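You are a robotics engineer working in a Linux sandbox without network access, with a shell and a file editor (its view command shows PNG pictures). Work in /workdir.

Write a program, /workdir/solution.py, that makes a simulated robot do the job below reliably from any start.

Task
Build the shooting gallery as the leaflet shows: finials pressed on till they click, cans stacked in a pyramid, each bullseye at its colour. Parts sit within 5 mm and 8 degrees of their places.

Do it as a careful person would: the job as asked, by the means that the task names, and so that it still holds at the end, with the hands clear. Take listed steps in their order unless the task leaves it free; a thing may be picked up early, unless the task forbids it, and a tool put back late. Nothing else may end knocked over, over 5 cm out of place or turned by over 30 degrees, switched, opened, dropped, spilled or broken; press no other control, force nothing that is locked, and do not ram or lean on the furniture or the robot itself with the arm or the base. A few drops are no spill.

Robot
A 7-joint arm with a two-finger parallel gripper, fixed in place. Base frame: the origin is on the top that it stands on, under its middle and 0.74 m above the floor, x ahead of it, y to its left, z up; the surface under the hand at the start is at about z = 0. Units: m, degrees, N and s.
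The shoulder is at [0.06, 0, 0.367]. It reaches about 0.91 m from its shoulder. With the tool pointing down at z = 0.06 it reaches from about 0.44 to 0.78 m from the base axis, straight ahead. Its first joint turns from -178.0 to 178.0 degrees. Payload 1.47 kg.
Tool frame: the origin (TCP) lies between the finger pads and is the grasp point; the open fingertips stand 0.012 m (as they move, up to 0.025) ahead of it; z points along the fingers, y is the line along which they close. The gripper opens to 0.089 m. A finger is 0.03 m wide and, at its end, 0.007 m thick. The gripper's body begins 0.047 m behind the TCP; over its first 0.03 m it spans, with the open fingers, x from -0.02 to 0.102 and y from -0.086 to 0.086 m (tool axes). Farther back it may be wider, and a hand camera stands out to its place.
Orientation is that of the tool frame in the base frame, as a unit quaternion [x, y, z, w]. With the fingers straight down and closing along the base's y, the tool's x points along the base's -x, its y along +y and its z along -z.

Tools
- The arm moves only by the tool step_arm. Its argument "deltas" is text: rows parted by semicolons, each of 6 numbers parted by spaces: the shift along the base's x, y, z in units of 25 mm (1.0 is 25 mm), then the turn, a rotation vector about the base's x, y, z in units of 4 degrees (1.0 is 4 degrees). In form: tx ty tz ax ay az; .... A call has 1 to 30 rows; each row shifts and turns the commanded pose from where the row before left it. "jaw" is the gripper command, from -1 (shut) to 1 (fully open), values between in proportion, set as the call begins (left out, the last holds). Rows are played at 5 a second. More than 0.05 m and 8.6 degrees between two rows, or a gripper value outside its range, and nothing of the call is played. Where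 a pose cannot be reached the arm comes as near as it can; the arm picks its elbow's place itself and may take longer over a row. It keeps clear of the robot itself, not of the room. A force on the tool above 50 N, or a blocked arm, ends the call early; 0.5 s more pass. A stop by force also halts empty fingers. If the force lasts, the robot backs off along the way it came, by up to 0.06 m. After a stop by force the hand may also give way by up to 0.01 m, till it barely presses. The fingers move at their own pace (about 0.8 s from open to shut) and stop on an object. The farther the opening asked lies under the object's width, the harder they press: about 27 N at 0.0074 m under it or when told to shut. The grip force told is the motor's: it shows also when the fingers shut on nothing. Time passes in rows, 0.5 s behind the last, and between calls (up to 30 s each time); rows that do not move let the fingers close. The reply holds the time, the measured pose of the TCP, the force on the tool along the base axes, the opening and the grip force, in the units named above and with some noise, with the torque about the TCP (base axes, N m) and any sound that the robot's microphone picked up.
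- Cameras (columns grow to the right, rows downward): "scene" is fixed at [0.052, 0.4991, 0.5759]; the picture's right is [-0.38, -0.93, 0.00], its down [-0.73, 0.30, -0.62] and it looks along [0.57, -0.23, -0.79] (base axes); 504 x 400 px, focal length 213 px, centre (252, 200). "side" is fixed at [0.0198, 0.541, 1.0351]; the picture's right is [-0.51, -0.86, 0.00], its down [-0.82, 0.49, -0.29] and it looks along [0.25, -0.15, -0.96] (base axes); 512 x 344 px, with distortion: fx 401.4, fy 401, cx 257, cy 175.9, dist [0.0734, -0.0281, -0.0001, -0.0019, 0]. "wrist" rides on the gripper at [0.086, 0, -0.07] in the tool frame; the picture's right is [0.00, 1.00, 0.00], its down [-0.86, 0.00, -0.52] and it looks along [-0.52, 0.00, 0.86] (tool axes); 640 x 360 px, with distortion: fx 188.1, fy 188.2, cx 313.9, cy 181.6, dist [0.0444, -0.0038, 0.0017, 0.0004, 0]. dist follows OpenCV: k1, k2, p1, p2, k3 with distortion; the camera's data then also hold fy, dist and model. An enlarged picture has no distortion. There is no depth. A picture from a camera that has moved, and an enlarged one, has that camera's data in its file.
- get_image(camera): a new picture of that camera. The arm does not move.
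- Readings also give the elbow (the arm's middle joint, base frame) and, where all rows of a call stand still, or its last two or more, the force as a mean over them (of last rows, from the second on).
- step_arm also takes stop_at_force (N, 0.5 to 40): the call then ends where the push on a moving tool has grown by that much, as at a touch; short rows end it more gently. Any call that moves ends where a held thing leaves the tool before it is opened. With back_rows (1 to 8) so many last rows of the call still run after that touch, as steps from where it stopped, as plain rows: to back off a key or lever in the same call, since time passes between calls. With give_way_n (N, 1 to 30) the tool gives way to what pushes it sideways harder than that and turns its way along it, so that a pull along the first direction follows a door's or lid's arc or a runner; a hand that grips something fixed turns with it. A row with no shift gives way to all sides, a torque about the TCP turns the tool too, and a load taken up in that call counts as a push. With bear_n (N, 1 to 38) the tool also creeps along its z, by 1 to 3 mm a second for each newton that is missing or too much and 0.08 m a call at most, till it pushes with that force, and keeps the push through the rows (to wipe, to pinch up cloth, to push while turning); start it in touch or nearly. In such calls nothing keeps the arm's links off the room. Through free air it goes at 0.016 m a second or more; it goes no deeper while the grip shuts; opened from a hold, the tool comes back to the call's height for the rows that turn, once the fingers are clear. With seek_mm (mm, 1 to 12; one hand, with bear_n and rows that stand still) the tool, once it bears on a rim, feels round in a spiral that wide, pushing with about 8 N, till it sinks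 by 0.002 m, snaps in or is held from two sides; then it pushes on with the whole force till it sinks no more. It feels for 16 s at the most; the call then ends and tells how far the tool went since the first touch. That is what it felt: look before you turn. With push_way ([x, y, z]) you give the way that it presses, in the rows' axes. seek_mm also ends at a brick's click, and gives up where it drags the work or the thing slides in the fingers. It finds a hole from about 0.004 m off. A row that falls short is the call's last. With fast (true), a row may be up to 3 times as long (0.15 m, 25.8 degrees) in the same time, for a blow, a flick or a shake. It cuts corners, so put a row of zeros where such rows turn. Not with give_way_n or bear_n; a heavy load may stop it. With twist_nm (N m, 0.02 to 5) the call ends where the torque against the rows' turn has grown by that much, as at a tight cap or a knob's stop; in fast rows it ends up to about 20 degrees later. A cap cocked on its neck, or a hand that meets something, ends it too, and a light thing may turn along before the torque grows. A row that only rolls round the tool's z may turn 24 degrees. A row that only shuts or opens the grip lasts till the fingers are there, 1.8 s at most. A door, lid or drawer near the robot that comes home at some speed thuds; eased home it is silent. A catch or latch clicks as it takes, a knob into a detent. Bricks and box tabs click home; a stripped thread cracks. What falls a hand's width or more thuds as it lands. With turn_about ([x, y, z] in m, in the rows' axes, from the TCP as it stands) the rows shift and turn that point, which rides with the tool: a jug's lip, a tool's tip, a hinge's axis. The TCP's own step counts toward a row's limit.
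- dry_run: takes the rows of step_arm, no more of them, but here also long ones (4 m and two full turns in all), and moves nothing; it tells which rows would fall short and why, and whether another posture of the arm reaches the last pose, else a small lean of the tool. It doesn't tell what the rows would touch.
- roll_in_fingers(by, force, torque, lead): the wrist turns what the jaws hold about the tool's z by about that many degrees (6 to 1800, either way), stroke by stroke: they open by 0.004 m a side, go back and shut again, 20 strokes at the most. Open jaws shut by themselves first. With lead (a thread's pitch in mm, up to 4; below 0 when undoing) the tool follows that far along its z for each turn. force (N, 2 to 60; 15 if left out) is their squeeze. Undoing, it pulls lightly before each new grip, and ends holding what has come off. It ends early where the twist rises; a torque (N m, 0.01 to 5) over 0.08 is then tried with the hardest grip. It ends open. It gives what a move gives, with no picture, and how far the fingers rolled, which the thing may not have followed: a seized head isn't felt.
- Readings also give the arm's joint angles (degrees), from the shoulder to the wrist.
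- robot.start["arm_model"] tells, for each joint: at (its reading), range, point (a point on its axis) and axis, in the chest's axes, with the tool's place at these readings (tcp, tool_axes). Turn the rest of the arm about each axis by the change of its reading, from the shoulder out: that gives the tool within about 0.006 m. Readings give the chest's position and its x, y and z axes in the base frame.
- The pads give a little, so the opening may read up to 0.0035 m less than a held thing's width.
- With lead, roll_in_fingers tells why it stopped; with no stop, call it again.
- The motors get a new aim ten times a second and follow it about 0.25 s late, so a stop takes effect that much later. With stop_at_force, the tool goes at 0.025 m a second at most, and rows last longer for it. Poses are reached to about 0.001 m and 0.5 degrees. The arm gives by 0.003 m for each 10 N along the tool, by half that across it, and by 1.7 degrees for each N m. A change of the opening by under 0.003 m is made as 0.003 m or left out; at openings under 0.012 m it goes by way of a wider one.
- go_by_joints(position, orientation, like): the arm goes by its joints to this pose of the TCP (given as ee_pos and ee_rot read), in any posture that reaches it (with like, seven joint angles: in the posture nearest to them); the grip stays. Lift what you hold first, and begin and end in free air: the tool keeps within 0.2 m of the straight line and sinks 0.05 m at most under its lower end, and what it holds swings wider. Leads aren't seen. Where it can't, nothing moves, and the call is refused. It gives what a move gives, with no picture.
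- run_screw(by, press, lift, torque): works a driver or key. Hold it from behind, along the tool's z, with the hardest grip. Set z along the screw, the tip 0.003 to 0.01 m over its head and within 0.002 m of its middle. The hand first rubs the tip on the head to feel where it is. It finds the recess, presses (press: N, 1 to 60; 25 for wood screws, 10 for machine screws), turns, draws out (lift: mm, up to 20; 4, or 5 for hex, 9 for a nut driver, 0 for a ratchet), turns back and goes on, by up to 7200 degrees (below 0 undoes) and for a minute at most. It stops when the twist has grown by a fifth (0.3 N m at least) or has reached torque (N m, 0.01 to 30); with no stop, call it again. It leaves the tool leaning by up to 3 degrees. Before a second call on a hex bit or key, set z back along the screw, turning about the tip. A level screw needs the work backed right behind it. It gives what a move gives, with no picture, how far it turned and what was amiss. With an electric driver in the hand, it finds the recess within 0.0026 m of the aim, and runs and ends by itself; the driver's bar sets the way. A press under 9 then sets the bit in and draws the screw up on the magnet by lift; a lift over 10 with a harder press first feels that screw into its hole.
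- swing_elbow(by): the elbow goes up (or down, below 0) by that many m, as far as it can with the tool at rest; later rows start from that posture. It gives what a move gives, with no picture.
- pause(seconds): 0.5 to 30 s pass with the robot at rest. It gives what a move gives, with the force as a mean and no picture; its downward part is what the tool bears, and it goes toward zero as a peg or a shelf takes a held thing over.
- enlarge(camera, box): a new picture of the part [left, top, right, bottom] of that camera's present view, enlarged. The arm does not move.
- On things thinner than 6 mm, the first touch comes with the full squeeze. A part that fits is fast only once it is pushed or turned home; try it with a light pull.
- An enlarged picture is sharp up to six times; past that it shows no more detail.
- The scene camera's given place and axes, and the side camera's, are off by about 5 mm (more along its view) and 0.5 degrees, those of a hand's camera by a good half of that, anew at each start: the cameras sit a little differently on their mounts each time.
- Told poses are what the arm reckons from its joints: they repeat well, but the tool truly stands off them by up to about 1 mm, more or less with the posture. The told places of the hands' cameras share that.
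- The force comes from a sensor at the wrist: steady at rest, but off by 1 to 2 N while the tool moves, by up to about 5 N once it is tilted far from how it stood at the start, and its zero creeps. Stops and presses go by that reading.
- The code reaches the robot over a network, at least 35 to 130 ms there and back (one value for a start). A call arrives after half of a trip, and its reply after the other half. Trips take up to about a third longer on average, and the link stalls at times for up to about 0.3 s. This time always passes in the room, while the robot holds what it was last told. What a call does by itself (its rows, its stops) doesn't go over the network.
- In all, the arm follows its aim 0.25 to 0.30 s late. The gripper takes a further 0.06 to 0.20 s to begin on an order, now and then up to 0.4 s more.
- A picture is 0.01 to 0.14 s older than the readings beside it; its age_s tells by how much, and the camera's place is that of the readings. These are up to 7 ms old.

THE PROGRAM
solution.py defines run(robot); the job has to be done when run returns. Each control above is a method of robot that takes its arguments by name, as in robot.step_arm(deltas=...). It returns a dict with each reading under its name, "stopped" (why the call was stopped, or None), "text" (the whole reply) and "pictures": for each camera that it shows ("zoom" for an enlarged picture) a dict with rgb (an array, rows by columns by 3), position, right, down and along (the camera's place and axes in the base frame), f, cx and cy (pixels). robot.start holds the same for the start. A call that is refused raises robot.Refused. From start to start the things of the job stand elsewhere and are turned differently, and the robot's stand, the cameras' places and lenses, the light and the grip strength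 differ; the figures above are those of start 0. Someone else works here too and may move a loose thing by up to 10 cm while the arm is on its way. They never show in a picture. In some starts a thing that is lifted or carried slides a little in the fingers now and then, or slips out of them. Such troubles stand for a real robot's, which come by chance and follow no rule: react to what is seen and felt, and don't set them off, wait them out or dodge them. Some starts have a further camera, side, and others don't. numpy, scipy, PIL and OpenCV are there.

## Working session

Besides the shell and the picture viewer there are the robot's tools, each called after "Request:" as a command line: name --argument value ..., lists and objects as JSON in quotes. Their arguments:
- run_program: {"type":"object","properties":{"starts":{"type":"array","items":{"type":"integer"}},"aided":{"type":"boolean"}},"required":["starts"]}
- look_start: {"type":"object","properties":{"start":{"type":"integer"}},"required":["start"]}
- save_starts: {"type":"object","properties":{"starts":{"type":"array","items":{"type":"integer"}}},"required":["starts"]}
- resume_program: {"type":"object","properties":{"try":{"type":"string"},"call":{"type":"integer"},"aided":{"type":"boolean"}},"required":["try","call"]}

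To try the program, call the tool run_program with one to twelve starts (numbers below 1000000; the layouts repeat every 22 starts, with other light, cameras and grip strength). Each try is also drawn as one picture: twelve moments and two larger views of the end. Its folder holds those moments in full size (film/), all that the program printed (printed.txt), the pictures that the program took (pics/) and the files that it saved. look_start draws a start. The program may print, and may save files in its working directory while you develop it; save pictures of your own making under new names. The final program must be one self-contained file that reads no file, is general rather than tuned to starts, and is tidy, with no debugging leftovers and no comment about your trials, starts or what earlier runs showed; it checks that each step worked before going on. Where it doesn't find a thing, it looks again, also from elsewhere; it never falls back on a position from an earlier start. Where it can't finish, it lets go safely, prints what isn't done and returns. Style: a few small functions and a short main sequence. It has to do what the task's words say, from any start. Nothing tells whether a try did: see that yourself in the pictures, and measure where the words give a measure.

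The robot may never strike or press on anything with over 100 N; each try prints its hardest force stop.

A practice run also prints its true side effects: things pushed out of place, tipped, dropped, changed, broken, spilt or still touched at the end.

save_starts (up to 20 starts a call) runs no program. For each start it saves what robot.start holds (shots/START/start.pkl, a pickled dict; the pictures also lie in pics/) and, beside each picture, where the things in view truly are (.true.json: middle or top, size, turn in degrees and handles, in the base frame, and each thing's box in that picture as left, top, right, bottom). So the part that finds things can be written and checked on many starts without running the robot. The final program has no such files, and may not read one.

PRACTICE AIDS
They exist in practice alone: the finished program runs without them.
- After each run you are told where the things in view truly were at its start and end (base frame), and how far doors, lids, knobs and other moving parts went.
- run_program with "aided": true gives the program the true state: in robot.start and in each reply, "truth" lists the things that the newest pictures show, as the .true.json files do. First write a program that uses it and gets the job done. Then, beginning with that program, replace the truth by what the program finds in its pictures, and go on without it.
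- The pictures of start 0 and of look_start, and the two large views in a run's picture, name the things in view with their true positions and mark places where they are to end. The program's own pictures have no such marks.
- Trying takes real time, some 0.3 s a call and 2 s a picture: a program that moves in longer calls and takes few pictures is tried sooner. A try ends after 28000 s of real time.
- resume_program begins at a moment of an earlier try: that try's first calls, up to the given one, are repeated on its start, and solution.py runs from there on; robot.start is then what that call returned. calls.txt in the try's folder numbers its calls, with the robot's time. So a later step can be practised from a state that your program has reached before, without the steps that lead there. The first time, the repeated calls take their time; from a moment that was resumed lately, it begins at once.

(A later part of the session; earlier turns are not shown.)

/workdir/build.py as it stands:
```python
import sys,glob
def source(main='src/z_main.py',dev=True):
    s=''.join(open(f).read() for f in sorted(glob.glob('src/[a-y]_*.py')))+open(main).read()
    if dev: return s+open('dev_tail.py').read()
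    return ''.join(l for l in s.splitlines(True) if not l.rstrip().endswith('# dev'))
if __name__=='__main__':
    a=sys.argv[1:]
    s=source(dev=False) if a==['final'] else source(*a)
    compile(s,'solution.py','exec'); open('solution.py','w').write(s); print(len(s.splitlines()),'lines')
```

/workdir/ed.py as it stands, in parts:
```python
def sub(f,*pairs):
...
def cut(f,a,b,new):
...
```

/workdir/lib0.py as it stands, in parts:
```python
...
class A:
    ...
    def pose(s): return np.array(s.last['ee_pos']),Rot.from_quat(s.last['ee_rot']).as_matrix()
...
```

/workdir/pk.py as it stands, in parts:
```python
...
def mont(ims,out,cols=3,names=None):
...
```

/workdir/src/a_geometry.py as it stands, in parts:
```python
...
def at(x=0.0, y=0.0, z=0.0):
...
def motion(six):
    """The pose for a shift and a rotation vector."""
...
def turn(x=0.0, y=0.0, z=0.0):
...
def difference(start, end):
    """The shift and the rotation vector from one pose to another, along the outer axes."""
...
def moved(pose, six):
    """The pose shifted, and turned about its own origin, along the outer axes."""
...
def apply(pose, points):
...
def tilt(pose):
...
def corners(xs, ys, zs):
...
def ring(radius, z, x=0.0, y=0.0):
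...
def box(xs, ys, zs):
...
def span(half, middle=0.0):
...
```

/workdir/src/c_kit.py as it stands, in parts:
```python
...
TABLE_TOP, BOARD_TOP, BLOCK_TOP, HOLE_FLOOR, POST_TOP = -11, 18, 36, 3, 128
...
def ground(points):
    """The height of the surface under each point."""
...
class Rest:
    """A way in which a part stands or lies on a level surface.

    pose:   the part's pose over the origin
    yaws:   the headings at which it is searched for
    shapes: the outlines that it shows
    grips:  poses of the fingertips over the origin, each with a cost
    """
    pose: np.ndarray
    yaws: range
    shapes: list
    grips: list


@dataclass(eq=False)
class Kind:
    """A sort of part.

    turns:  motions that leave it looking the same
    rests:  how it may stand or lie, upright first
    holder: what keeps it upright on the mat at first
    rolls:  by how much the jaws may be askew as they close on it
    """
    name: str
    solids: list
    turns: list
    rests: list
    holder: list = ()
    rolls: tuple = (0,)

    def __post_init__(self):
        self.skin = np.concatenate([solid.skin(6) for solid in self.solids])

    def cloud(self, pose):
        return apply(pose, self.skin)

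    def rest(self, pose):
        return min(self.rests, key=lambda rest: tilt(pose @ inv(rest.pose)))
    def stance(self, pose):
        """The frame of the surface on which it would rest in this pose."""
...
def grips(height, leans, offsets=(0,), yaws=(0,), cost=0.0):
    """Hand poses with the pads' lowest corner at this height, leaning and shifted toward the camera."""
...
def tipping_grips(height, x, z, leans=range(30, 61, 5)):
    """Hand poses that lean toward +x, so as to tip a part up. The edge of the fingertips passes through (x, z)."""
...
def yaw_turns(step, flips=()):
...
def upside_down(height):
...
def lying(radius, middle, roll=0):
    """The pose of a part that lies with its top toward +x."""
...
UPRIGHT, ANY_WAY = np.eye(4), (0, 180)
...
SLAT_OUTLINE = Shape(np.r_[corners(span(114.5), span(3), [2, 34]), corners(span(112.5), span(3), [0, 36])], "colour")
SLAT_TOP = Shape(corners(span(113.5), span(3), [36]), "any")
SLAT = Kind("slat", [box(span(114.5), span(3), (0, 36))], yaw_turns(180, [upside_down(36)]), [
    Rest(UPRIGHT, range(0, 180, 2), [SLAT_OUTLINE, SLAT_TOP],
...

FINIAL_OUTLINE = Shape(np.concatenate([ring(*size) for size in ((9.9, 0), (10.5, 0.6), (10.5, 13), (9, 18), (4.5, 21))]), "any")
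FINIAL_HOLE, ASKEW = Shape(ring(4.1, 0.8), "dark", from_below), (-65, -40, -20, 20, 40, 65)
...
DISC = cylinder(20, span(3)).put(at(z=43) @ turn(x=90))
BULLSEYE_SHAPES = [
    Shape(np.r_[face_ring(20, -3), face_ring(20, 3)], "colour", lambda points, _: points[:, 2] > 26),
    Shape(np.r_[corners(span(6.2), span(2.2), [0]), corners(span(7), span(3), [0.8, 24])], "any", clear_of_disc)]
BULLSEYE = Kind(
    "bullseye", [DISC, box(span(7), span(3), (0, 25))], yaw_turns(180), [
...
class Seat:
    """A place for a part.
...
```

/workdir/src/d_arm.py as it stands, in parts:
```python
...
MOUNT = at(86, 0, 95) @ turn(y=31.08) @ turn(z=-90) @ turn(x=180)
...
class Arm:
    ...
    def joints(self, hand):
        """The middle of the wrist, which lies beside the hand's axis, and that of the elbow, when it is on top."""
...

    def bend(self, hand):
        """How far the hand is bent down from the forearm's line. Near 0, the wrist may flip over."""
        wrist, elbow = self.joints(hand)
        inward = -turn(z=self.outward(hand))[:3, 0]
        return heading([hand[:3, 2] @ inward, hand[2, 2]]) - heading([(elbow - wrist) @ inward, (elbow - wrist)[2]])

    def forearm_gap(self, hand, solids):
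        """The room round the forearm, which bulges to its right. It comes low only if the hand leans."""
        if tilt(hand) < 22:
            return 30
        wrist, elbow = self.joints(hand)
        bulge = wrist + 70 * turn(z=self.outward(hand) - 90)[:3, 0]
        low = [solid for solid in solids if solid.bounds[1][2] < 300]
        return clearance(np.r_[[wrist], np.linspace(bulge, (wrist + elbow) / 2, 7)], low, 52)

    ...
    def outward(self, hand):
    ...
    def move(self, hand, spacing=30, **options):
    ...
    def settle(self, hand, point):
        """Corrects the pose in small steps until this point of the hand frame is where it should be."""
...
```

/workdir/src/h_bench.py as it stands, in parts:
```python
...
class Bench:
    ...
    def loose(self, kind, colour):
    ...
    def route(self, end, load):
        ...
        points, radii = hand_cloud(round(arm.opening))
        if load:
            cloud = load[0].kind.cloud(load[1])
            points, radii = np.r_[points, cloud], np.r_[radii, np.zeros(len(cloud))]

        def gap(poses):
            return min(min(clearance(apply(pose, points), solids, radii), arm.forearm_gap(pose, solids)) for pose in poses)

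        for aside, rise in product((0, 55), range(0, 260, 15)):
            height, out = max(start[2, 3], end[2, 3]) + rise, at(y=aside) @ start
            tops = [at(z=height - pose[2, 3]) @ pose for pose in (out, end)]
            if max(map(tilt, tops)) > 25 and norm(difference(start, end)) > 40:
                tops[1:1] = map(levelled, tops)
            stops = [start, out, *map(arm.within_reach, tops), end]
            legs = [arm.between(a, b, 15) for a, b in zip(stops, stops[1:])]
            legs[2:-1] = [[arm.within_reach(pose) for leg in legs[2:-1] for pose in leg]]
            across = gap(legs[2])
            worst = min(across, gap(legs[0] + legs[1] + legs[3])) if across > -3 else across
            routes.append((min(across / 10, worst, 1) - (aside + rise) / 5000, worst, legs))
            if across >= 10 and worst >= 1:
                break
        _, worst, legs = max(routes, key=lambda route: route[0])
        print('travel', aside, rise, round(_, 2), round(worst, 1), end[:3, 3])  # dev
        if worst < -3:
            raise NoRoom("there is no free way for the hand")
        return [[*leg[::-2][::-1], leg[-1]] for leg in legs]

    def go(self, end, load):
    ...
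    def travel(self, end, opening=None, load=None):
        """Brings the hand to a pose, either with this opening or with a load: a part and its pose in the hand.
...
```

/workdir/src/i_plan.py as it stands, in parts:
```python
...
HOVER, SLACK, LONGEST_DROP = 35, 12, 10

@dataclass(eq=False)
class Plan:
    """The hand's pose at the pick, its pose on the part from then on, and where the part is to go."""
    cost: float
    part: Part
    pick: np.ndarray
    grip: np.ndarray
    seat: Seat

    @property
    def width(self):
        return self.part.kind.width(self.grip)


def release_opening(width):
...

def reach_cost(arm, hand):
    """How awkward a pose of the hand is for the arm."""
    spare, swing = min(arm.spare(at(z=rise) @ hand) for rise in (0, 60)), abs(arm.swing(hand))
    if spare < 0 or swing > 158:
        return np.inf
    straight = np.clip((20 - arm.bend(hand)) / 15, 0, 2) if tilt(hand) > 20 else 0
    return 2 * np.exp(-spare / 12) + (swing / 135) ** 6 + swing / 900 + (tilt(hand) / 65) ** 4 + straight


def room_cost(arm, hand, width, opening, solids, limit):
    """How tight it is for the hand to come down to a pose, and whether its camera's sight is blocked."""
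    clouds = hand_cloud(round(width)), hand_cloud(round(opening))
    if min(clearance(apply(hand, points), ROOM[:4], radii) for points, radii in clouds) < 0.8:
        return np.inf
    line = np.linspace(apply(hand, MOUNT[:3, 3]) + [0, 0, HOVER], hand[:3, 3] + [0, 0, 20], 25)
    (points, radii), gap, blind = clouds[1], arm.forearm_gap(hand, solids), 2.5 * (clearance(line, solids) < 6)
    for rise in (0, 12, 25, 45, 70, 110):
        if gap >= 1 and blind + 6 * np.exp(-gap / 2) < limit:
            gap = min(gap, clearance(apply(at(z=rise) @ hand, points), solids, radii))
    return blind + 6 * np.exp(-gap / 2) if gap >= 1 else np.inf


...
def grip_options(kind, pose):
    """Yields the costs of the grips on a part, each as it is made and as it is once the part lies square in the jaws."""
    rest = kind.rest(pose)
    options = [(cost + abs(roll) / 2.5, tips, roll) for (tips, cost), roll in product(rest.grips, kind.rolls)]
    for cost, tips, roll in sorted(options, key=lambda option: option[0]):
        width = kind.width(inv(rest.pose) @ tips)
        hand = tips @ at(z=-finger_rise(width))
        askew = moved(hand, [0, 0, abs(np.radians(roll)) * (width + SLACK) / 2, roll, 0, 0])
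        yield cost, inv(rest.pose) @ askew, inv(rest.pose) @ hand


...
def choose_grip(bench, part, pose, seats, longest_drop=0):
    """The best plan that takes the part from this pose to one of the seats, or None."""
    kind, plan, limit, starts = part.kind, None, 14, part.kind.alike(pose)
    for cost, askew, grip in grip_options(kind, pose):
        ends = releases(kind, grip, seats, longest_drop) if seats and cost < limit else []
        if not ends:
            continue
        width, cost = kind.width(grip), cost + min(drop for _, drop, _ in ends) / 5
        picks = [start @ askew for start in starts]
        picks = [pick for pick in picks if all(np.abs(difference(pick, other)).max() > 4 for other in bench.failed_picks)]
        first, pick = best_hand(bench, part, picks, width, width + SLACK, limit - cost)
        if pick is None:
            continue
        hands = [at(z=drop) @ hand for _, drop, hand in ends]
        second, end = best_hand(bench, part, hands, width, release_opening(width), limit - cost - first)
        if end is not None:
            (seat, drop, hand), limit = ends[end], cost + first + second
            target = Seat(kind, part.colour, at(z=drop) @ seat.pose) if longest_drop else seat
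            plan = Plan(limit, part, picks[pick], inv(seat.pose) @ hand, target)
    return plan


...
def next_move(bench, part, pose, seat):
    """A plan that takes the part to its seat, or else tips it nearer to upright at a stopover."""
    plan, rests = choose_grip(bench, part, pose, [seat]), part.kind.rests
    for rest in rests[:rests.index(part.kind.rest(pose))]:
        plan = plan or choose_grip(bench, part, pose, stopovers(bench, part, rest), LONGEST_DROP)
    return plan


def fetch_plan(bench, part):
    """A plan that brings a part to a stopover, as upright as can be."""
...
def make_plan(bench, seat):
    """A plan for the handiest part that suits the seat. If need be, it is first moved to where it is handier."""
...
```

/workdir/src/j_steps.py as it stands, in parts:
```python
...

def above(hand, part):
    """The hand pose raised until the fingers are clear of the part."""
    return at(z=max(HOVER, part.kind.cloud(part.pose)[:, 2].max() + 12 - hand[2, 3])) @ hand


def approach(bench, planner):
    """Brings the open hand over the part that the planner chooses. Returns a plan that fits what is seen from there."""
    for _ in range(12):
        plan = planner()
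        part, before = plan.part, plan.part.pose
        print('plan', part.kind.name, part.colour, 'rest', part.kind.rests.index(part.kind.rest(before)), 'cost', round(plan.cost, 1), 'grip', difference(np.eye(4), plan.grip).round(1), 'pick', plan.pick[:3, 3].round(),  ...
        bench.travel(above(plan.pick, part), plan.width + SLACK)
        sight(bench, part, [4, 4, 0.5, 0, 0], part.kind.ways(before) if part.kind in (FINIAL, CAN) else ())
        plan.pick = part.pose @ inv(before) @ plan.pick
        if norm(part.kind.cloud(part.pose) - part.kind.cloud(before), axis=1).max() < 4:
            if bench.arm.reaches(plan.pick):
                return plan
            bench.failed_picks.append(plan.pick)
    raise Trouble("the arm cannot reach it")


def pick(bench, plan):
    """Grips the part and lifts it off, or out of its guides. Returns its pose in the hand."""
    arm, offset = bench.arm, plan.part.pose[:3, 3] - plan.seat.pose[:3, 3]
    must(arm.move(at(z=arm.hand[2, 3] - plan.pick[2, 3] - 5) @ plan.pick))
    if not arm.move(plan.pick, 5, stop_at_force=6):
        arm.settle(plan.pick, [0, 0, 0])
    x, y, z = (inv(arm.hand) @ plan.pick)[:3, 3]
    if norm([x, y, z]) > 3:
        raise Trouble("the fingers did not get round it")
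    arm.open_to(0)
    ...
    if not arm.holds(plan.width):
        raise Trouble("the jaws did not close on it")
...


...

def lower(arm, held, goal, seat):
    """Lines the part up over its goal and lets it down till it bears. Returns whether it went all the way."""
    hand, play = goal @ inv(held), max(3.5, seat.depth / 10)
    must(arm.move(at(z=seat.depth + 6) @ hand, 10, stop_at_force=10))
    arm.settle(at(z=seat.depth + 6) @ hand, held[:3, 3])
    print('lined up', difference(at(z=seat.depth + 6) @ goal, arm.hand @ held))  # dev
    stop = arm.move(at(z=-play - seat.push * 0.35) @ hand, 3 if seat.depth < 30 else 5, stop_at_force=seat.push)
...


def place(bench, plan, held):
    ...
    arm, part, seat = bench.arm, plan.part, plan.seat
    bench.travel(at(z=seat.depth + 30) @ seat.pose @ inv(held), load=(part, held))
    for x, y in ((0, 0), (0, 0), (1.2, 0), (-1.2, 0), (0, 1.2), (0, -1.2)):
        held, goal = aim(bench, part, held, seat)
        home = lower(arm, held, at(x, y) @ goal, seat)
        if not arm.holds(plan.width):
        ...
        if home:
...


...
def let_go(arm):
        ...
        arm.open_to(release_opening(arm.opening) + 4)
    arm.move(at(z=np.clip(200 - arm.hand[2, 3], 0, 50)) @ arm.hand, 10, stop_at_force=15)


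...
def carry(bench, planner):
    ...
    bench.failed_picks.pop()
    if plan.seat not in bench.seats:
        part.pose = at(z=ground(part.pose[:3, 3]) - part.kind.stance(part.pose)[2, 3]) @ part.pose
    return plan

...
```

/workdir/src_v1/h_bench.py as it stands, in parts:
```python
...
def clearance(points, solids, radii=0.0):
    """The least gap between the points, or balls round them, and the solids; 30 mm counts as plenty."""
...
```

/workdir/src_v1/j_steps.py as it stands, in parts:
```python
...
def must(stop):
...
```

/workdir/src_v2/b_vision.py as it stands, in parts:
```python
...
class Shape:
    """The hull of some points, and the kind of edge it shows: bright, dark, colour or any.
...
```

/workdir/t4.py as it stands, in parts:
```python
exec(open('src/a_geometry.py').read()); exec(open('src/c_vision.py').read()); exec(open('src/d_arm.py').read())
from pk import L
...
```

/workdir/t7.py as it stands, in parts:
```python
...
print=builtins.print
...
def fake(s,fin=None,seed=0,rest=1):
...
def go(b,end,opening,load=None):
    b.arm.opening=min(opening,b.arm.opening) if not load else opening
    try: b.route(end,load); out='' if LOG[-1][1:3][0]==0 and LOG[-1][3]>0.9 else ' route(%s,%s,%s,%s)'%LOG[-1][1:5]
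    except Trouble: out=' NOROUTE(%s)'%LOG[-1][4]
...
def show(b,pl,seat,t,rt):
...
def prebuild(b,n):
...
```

```bash
cd /workdir && cat > t.py <<'EOF'
from dv import *
ims=[];names=[]
for s,lo,hi in ((4,88,89),(16,266,267),(15,240,252)):
    for f in sorted(glob.glob(f'runs/018_start{s}/o*.jpg')):
        if lo<=int(f[-8:-4])<=hi: ims.append(cv2.imread(f)[...,::-1]); names.append(f'{s}:{f[-8:-4]}')
mont(ims[:9],'v/a.png',3,names[:9])
EOF
python3 t.py
```

```text
(no output)
```

View /workdir/v/a.png

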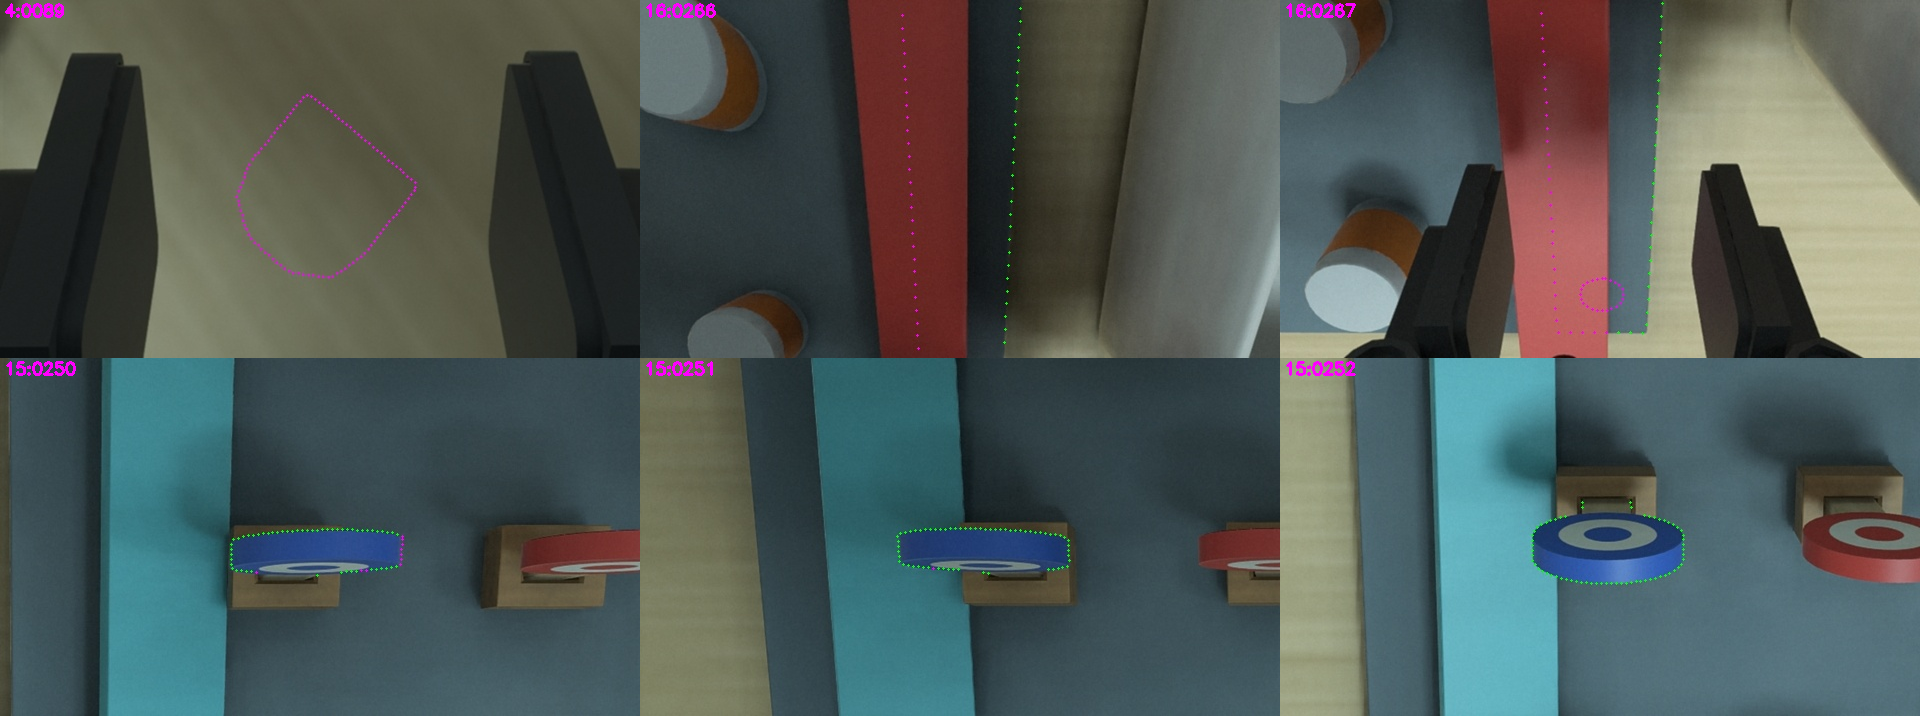

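```bash
cd /workdir && cat > t.py <<'EOF'
from ed import *
sub('c_kit.py','''    grips:  poses of the fingertips over the origin, each with a cost
    """''','''    grips:  poses of the fingertips over the origin, each with a cost
    rolls:  by how much the jaws may be askew as they close on it
    """''','''    grips: list

''','''    grips: list
    rolls: range = range(1)

''','''    rolls:  by how much the jaws may be askew as they close on it
    """
    name: str''','''    """
    name: str''','''    holder: list = ()
    rolls: tuple = (0,)
''','''    holder: list = ()
''')
cut('c_kit.py','SLAT = Kind(','FINIAL_OUTLINE =','''FLAT = at(0, 18, 3) @ turn(x=90)
SLAT = Kind("slat", [box(span(114.5), span(3), (0, 36))], yaw_turns(180, [upside_down(36)]), [
    Rest(UPRIGHT, range(0, 180, 2), [SLAT_OUTLINE, SLAT_TOP],
         [grip for height, cost in ((6, 0), (16, 0.8)) for offsets, extra in (((20, 30), 0), ((-70, -55, -35, 50, 70), 0.7))
          for grip in grips(height, range(-20, 21, 5), offsets, cost=cost + extra)], range(-9, 10)),
    Rest(FLAT, range(0, 180, 3), [SLAT_OUTLINE],
         grips(1, range(-45, 46, 15), range(-90, 91, 15))
         + [(FLAT @ tips, cost) for tips, cost in grips(8, (-15, 0, 15), (0, 25), ANY_WAY)], range(-24, 25, 4))],
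    [box(span(6, x), span(11), (0, 12)) for x in (-85, 85)])
ACROSS_POSTS = at(0, 54, POST_TOP) @ FLAT

BEAM = Kind("beam", [box(span(140), span(14), (0, 12))], yaw_turns(180), [
    Rest(UPRIGHT, range(0, 180, 3),
         [Shape(corners(span(140), span(14), [0, 12]), "colour"), *(Shape(ring(6.5, 12, x), "dark") for x in (-124, 124))],
         grips(2.5, range(-15, 16, 5), (-90, -80, -70, 35, 50, 70, 80, 90)), range(-6, 7, 3))])

''')
cut('c_kit.py','BULLSEYE = Kind(','@dataclass','''BULLSEYE = Kind("bullseye", [DISC, box(span(7), span(3), (0, 25))], yaw_turns(180), [
    Rest(UPRIGHT, range(0, 180, 15), BULLSEYE_SHAPES, grips(42, range(-30, 31, 10)), range(-9, 10, 3)),
    Rest(lying(3, 43, 90), range(0, 360, 30), BULLSEYE_SHAPES,
         tipping_grips(1, -2.5, 3.5) + grips(1, [0], yaws=ANY_WAY), range(-20, 21, 4)),
    Rest(at(z=20) @ turn(y=72) @ at(z=-43), range(0, 360, 15), BULLSEYE_SHAPES,
         tipping_grips(8, 0, 16, range(20, 56, 5)), range(-9, 10, 3))],
    [box(span(15), span(11), (0, 12))])


''')
cut('d_arm.py','    def bend(self','    def forearm_gap','''    def bend(self, hand):
        """How far the hand is bent down from the forearm's line. Near 0, the wrist may flip over."""
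        wrist, elbow = self.joints(hand)
        over = np.cross(turn(z=self.outward(hand) + 90)[:3, 0], elbow - wrist)
        return np.degrees(np.arcsin(hand[:3, 2] @ over / norm(over)))

''')
sub('i_plan.py','''    """The hand's pose at the pick, its pose on the part from then on, and where the part is to go."""''',
'''    """The hand's pose at the pick, its pose on the part from then on, where the part is to go, and how far it drops."""''',
'''    seat: Seat

''','''    seat: Seat
    drop: float

''','''def reach_cost(''','''def way_out(hand):
    """The direction in which the hand leaves a part: upward, or along the fingers if these lie level."""
    return hand[:3, 2] if tilt(hand) > 70 else np.array([0, 0, 1])


def reach_cost(''',
'''    line = np.linspace(apply(hand, MOUNT[:3, 3]) + [0, 0, HOVER], hand[:3, 3] + [0, 0, 20], 25)''',
'''    way = way_out(hand)
    line = np.linspace(apply(hand, MOUNT[:3, 3]) + HOVER * way, hand[:3, 3] + 20 * way, 25)''',
'clearance(apply(at(z=rise) @ hand, points), solids, radii)','clearance(apply(hand, points) + rise * way, solids, radii)',
'''    """Yields the costs of the grips on a part, each as it is made and as it is once the part lies square in the jaws."""''',
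'''    """Yields the costs of the grips on a part, each as it is made and as it is once the part lies square in the jaws.

    Askew jaws stay higher, to keep off the ground, but on a wide, flat part they go deeper, to catch both its edges.
    """''',
'product(rest.grips, kind.rolls)','product(rest.grips, rest.rolls)',
'''        askew = moved(hand, [0, 0, abs(np.radians(roll)) * (width + SLACK) / 2, roll, 0, 0])''',
'''        lever = -width / 2 if width > 30 else (width + SLACK) / 2
        askew = moved(hand, [0, 0, abs(np.radians(roll)) * lever, roll, 0, 0])''',
'''            target = Seat(kind, part.colour, at(z=drop) @ seat.pose) if longest_drop else seat
            plan = Plan(limit, part, picks[pick], inv(seat.pose) @ hand, target)''',
'''            plan = Plan(limit, part, picks[pick], inv(seat.pose) @ hand, seat, drop)''',
'''    """A plan that takes the part to its seat, or else tips it nearer to upright at a stopover."""
    plan, rests = choose_grip(bench, part, pose, [seat]), part.kind.rests
''','''    """A plan that takes the part to its seat, or else tips it nearer to upright at a stopover.

    A slat that lies flat is laid across the posts, where its faces can be reached.
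    """
    plan, rests = choose_grip(bench, part, pose, [seat]), part.kind.rests
    if part.kind is SLAT:
        return plan or choose_grip(bench, part, pose, [Seat(SLAT, part.colour, ACROSS_POSTS)])
''')
cut('j_steps.py','def above(','def approach(','''def above(hand, part):
    """The hand pose drawn back until the fingers are clear of the part."""
    way = way_out(hand)
    return at(*way * max(HOVER, ((part.kind.cloud(part.pose) - hand[:3, 3]) @ way).max() + 12)) @ hand


''')
sub('j_steps.py','''    must(arm.move(at(z=arm.hand[2, 3] - plan.pick[2, 3] - 5) @ plan.pick))
''','''    must(arm.move(at(*-5 * way_out(plan.pick)) @ above(plan.pick, plan.part)))
''',
'''    bench.travel(at(z=seat.depth + 30) @ seat.pose @ inv(held), load=(part, held))''','''    bench.travel(at(z=plan.drop + seat.depth + 30) @ seat.pose @ inv(held), load=(part, held))''',
'''        home = lower(arm, held, at(x, y) @ goal, seat)''','''        home = lower(arm, held, at(x, y, plan.drop) @ goal, seat, max(3.5, seat.depth / 10) if seat in bench.seats else 8)''',
'''def lower(arm, held, goal, seat):
    """Lines the part up over its goal and lets it down till it bears. Returns whether it went all the way."""
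    hand, play = goal @ inv(held), max(3.5, seat.depth / 10)
    must(arm.move(at(z=seat.depth + 6) @ hand, 10, stop_at_force=10))
    arm.settle(at(z=seat.depth + 6) @ hand, held[:3, 3])
''','''def lower(arm, held, goal, seat, play):
    """Lines the part up over its goal and lets it down till it bears. Returns whether it got there, within the play."""
    hand, height = goal @ inv(held), seat.depth + (6 if seat.depth else play + 2.5)
    must(arm.move(at(z=height) @ hand, 10, stop_at_force=10))
    arm.settle(at(z=height) @ hand, held[:3, 3])
''','difference(at(z=seat.depth + 6) @ goal, arm.hand @ held)','difference(at(z=height) @ goal, arm.hand @ held)',
'''    if plan.seat not in bench.seats:
        part.pose = at(z=ground(part.pose[:3, 3]) - part.kind.stance(part.pose)[2, 3]) @ part.pose
''','',
'''    arm.move(at(z=np.clip(200 - arm.hand[2, 3], 0, 50)) @ arm.hand, 10, stop_at_force=15)''',
'''    arm.move(at(*way_out(arm.hand) * np.clip(200 - arm.hand[2, 3], 0, 50)) @ arm.hand, 10, stop_at_force=15)''')
sub('h_bench.py','''        for aside, rise in product((0, 55), range(0, 260, 15)):
            height, out = max(start[2, 3], end[2, 3]) + rise, at(y=aside) @ start''','''        for aside, rise in product(((0, 0), (0, 55), (-20, 0), (20, 0), (0, 20), (0, -20)), range(0, 260, 15)):
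            height, out = max(start[2, 3], end[2, 3]) + rise, at(*aside) @ start''',
'- (aside + rise) / 5000','- (norm(aside) + rise) / 5000',"print('travel', aside, rise,","print('travel', '%d/%d' % aside if any(aside) else 0, rise,")
EOF
python3 t.py; cat > t18.py <<'EOF'
from t7 import *
import t7
def sim2(b,seat):
    for _ in range(4):
        t=time.time()
        try: pl=make_plan(b,seat)
        except Trouble as e: print('TROUBLE',e,'%.1fs'%(time.time()-t)); return
        rt=go(b,above(pl.pick,pl.part),pl.width+SLACK); b.arm.hand=at(z=18)@pl.pick
        rt+=go(b,at(z=pl.drop+pl.seat.depth+30)@pl.seat.pose@pl.grip,pl.width,(pl.part,inv(pl.grip)))
        show(b,pl,seat,t,rt); pl.part.pose=pl.seat.pose; b.arm.hand=above(pl.seat.pose@pl.grip,pl.part); b.arm.opening=release_opening(pl.width)
        if pl.seat is seat: return
if __name__=='__main__':
  for s,n,six in [(15,3,[-308,27,5,13,14,89]),(0,3,[-308,27,5,13,14,89]),(5,4,[0,-175,-11,0,0,10]),(2,2,[-30,-50,18,0,0,5]),(8,4,[0,125,0,0,0,3])]:
    b=fake(s,[(-249,113,0),(271,155,0)],rest=0); prebuild(b,n); print('start',s)
    b.loose(SLAT,b.seats[n].colour)[0].pose=motion(six)@FLAT; sim2(b,b.seats[n])
EOF
sed -i "s/LOG\[-1\]\[1:3\]\[0\]==0/LOG[-1][1]==0/; /pl.part.pose=at(z=ground/d" t7.py; python3 t18.py
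```

```text
start 15
slat teal r 1 c7.2 | pick [-309.   -3.    1.] yaw 90 tilt 1 st 33 gap 10.5 | place [  0.  72. 131.] yaw -180 tilt 0 gap 30 1.9s  route(-20/0,15,0.99,5.1)
slat teal r 1 c5.5 | pick [  0.  65. 131.] yaw 180 tilt 90 st 174 gap 30 | place seat yaw 180 tilt 0 gap 8.4 0.2s 
start 0
slat teal r 1 c9.8 | pick [-308.  -18.    5.] yaw 90 tilt 14 st 1 gap 6.9 | place [  0.  72. 131.] yaw 180 tilt 15 gap 30 2.2s  route(-20/0,15,0.99,5.0)
slat teal r 1 c5.4 | pick [  0.  65. 131.] yaw 180 tilt 90 st 64 gap 30 | place seat yaw 180 tilt 0 gap 8.4 0.2s 
start 5
slat blue r 1 c0.1 | pick [   0. -175.  -11.] yaw 10 tilt 0 st 63 gap 30 | place [  0.  72. 131.] yaw 0 tilt 0 gap 30 0.4s 
slat blue r 1 c5.0 | pick [ -0.  61. 131.] yaw 15 tilt 90 st 174 gap 18.5 | place seat yaw 0 tilt 15 gap 8.4 0.2s 
start 2
slat green r 1 c0.9 | pick [-75. -54.  18.] yaw -175 tilt 0 st 164 gap 8.5 | place [  0.  72. 131.] yaw -180 tilt 0 gap 30 0.5s 
slat green r 1 c6.6 | pick [-25.  61. 131.] yaw -165 tilt 90 st 85 gap 30 | place seat yaw 180 tilt 15 gap 13.6 0.3s 
start 8
TROUBLE there is no way to grip it 4.6s
```

```bash
cd /workdir; ls; wc -l src/*.py solution.py; ls runs | tail -20
```

```text
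ba.py
build.py
cal0.npy
data
dev_tail.py
dv.py
ed.py
geo.py
lg.sh
lib0.py
mont.py
ov.py
pics
pk.py
rp.py
runs
shots
solution.py
src
src_v1
src_v2
start0
t.py
t10.py
t11.py
t12.py
t13.py
t14.py
t15.py
t16.py
t17.py
t18.py
t2.py
t3.py
t4.py
t5.py
t6.py
t7.py
t8.py
t9.py
top.py
tr.py
v
x
   160 src/a_geometry.py
   217 src/b_vision.py
   260 src/c_kit.py
   193 src/d_arm.py
   110 src/e_setup.py
   128 src/g_search.py
   174 src/h_bench.py
   166 src/i_plan.py
   207 src/j_steps.py
    31 src/z_main.py
  1674 solution.py
  3320 total
014_start9
015_start13
015_start2
015_start4
015_start5
016_start4
017_start1
017_start13
017_start3
017_start4
017_start6
017_start8
018_start1
018_start10
018_start13
018_start14
018_start15
018_start16
018_start19
018_start4
```

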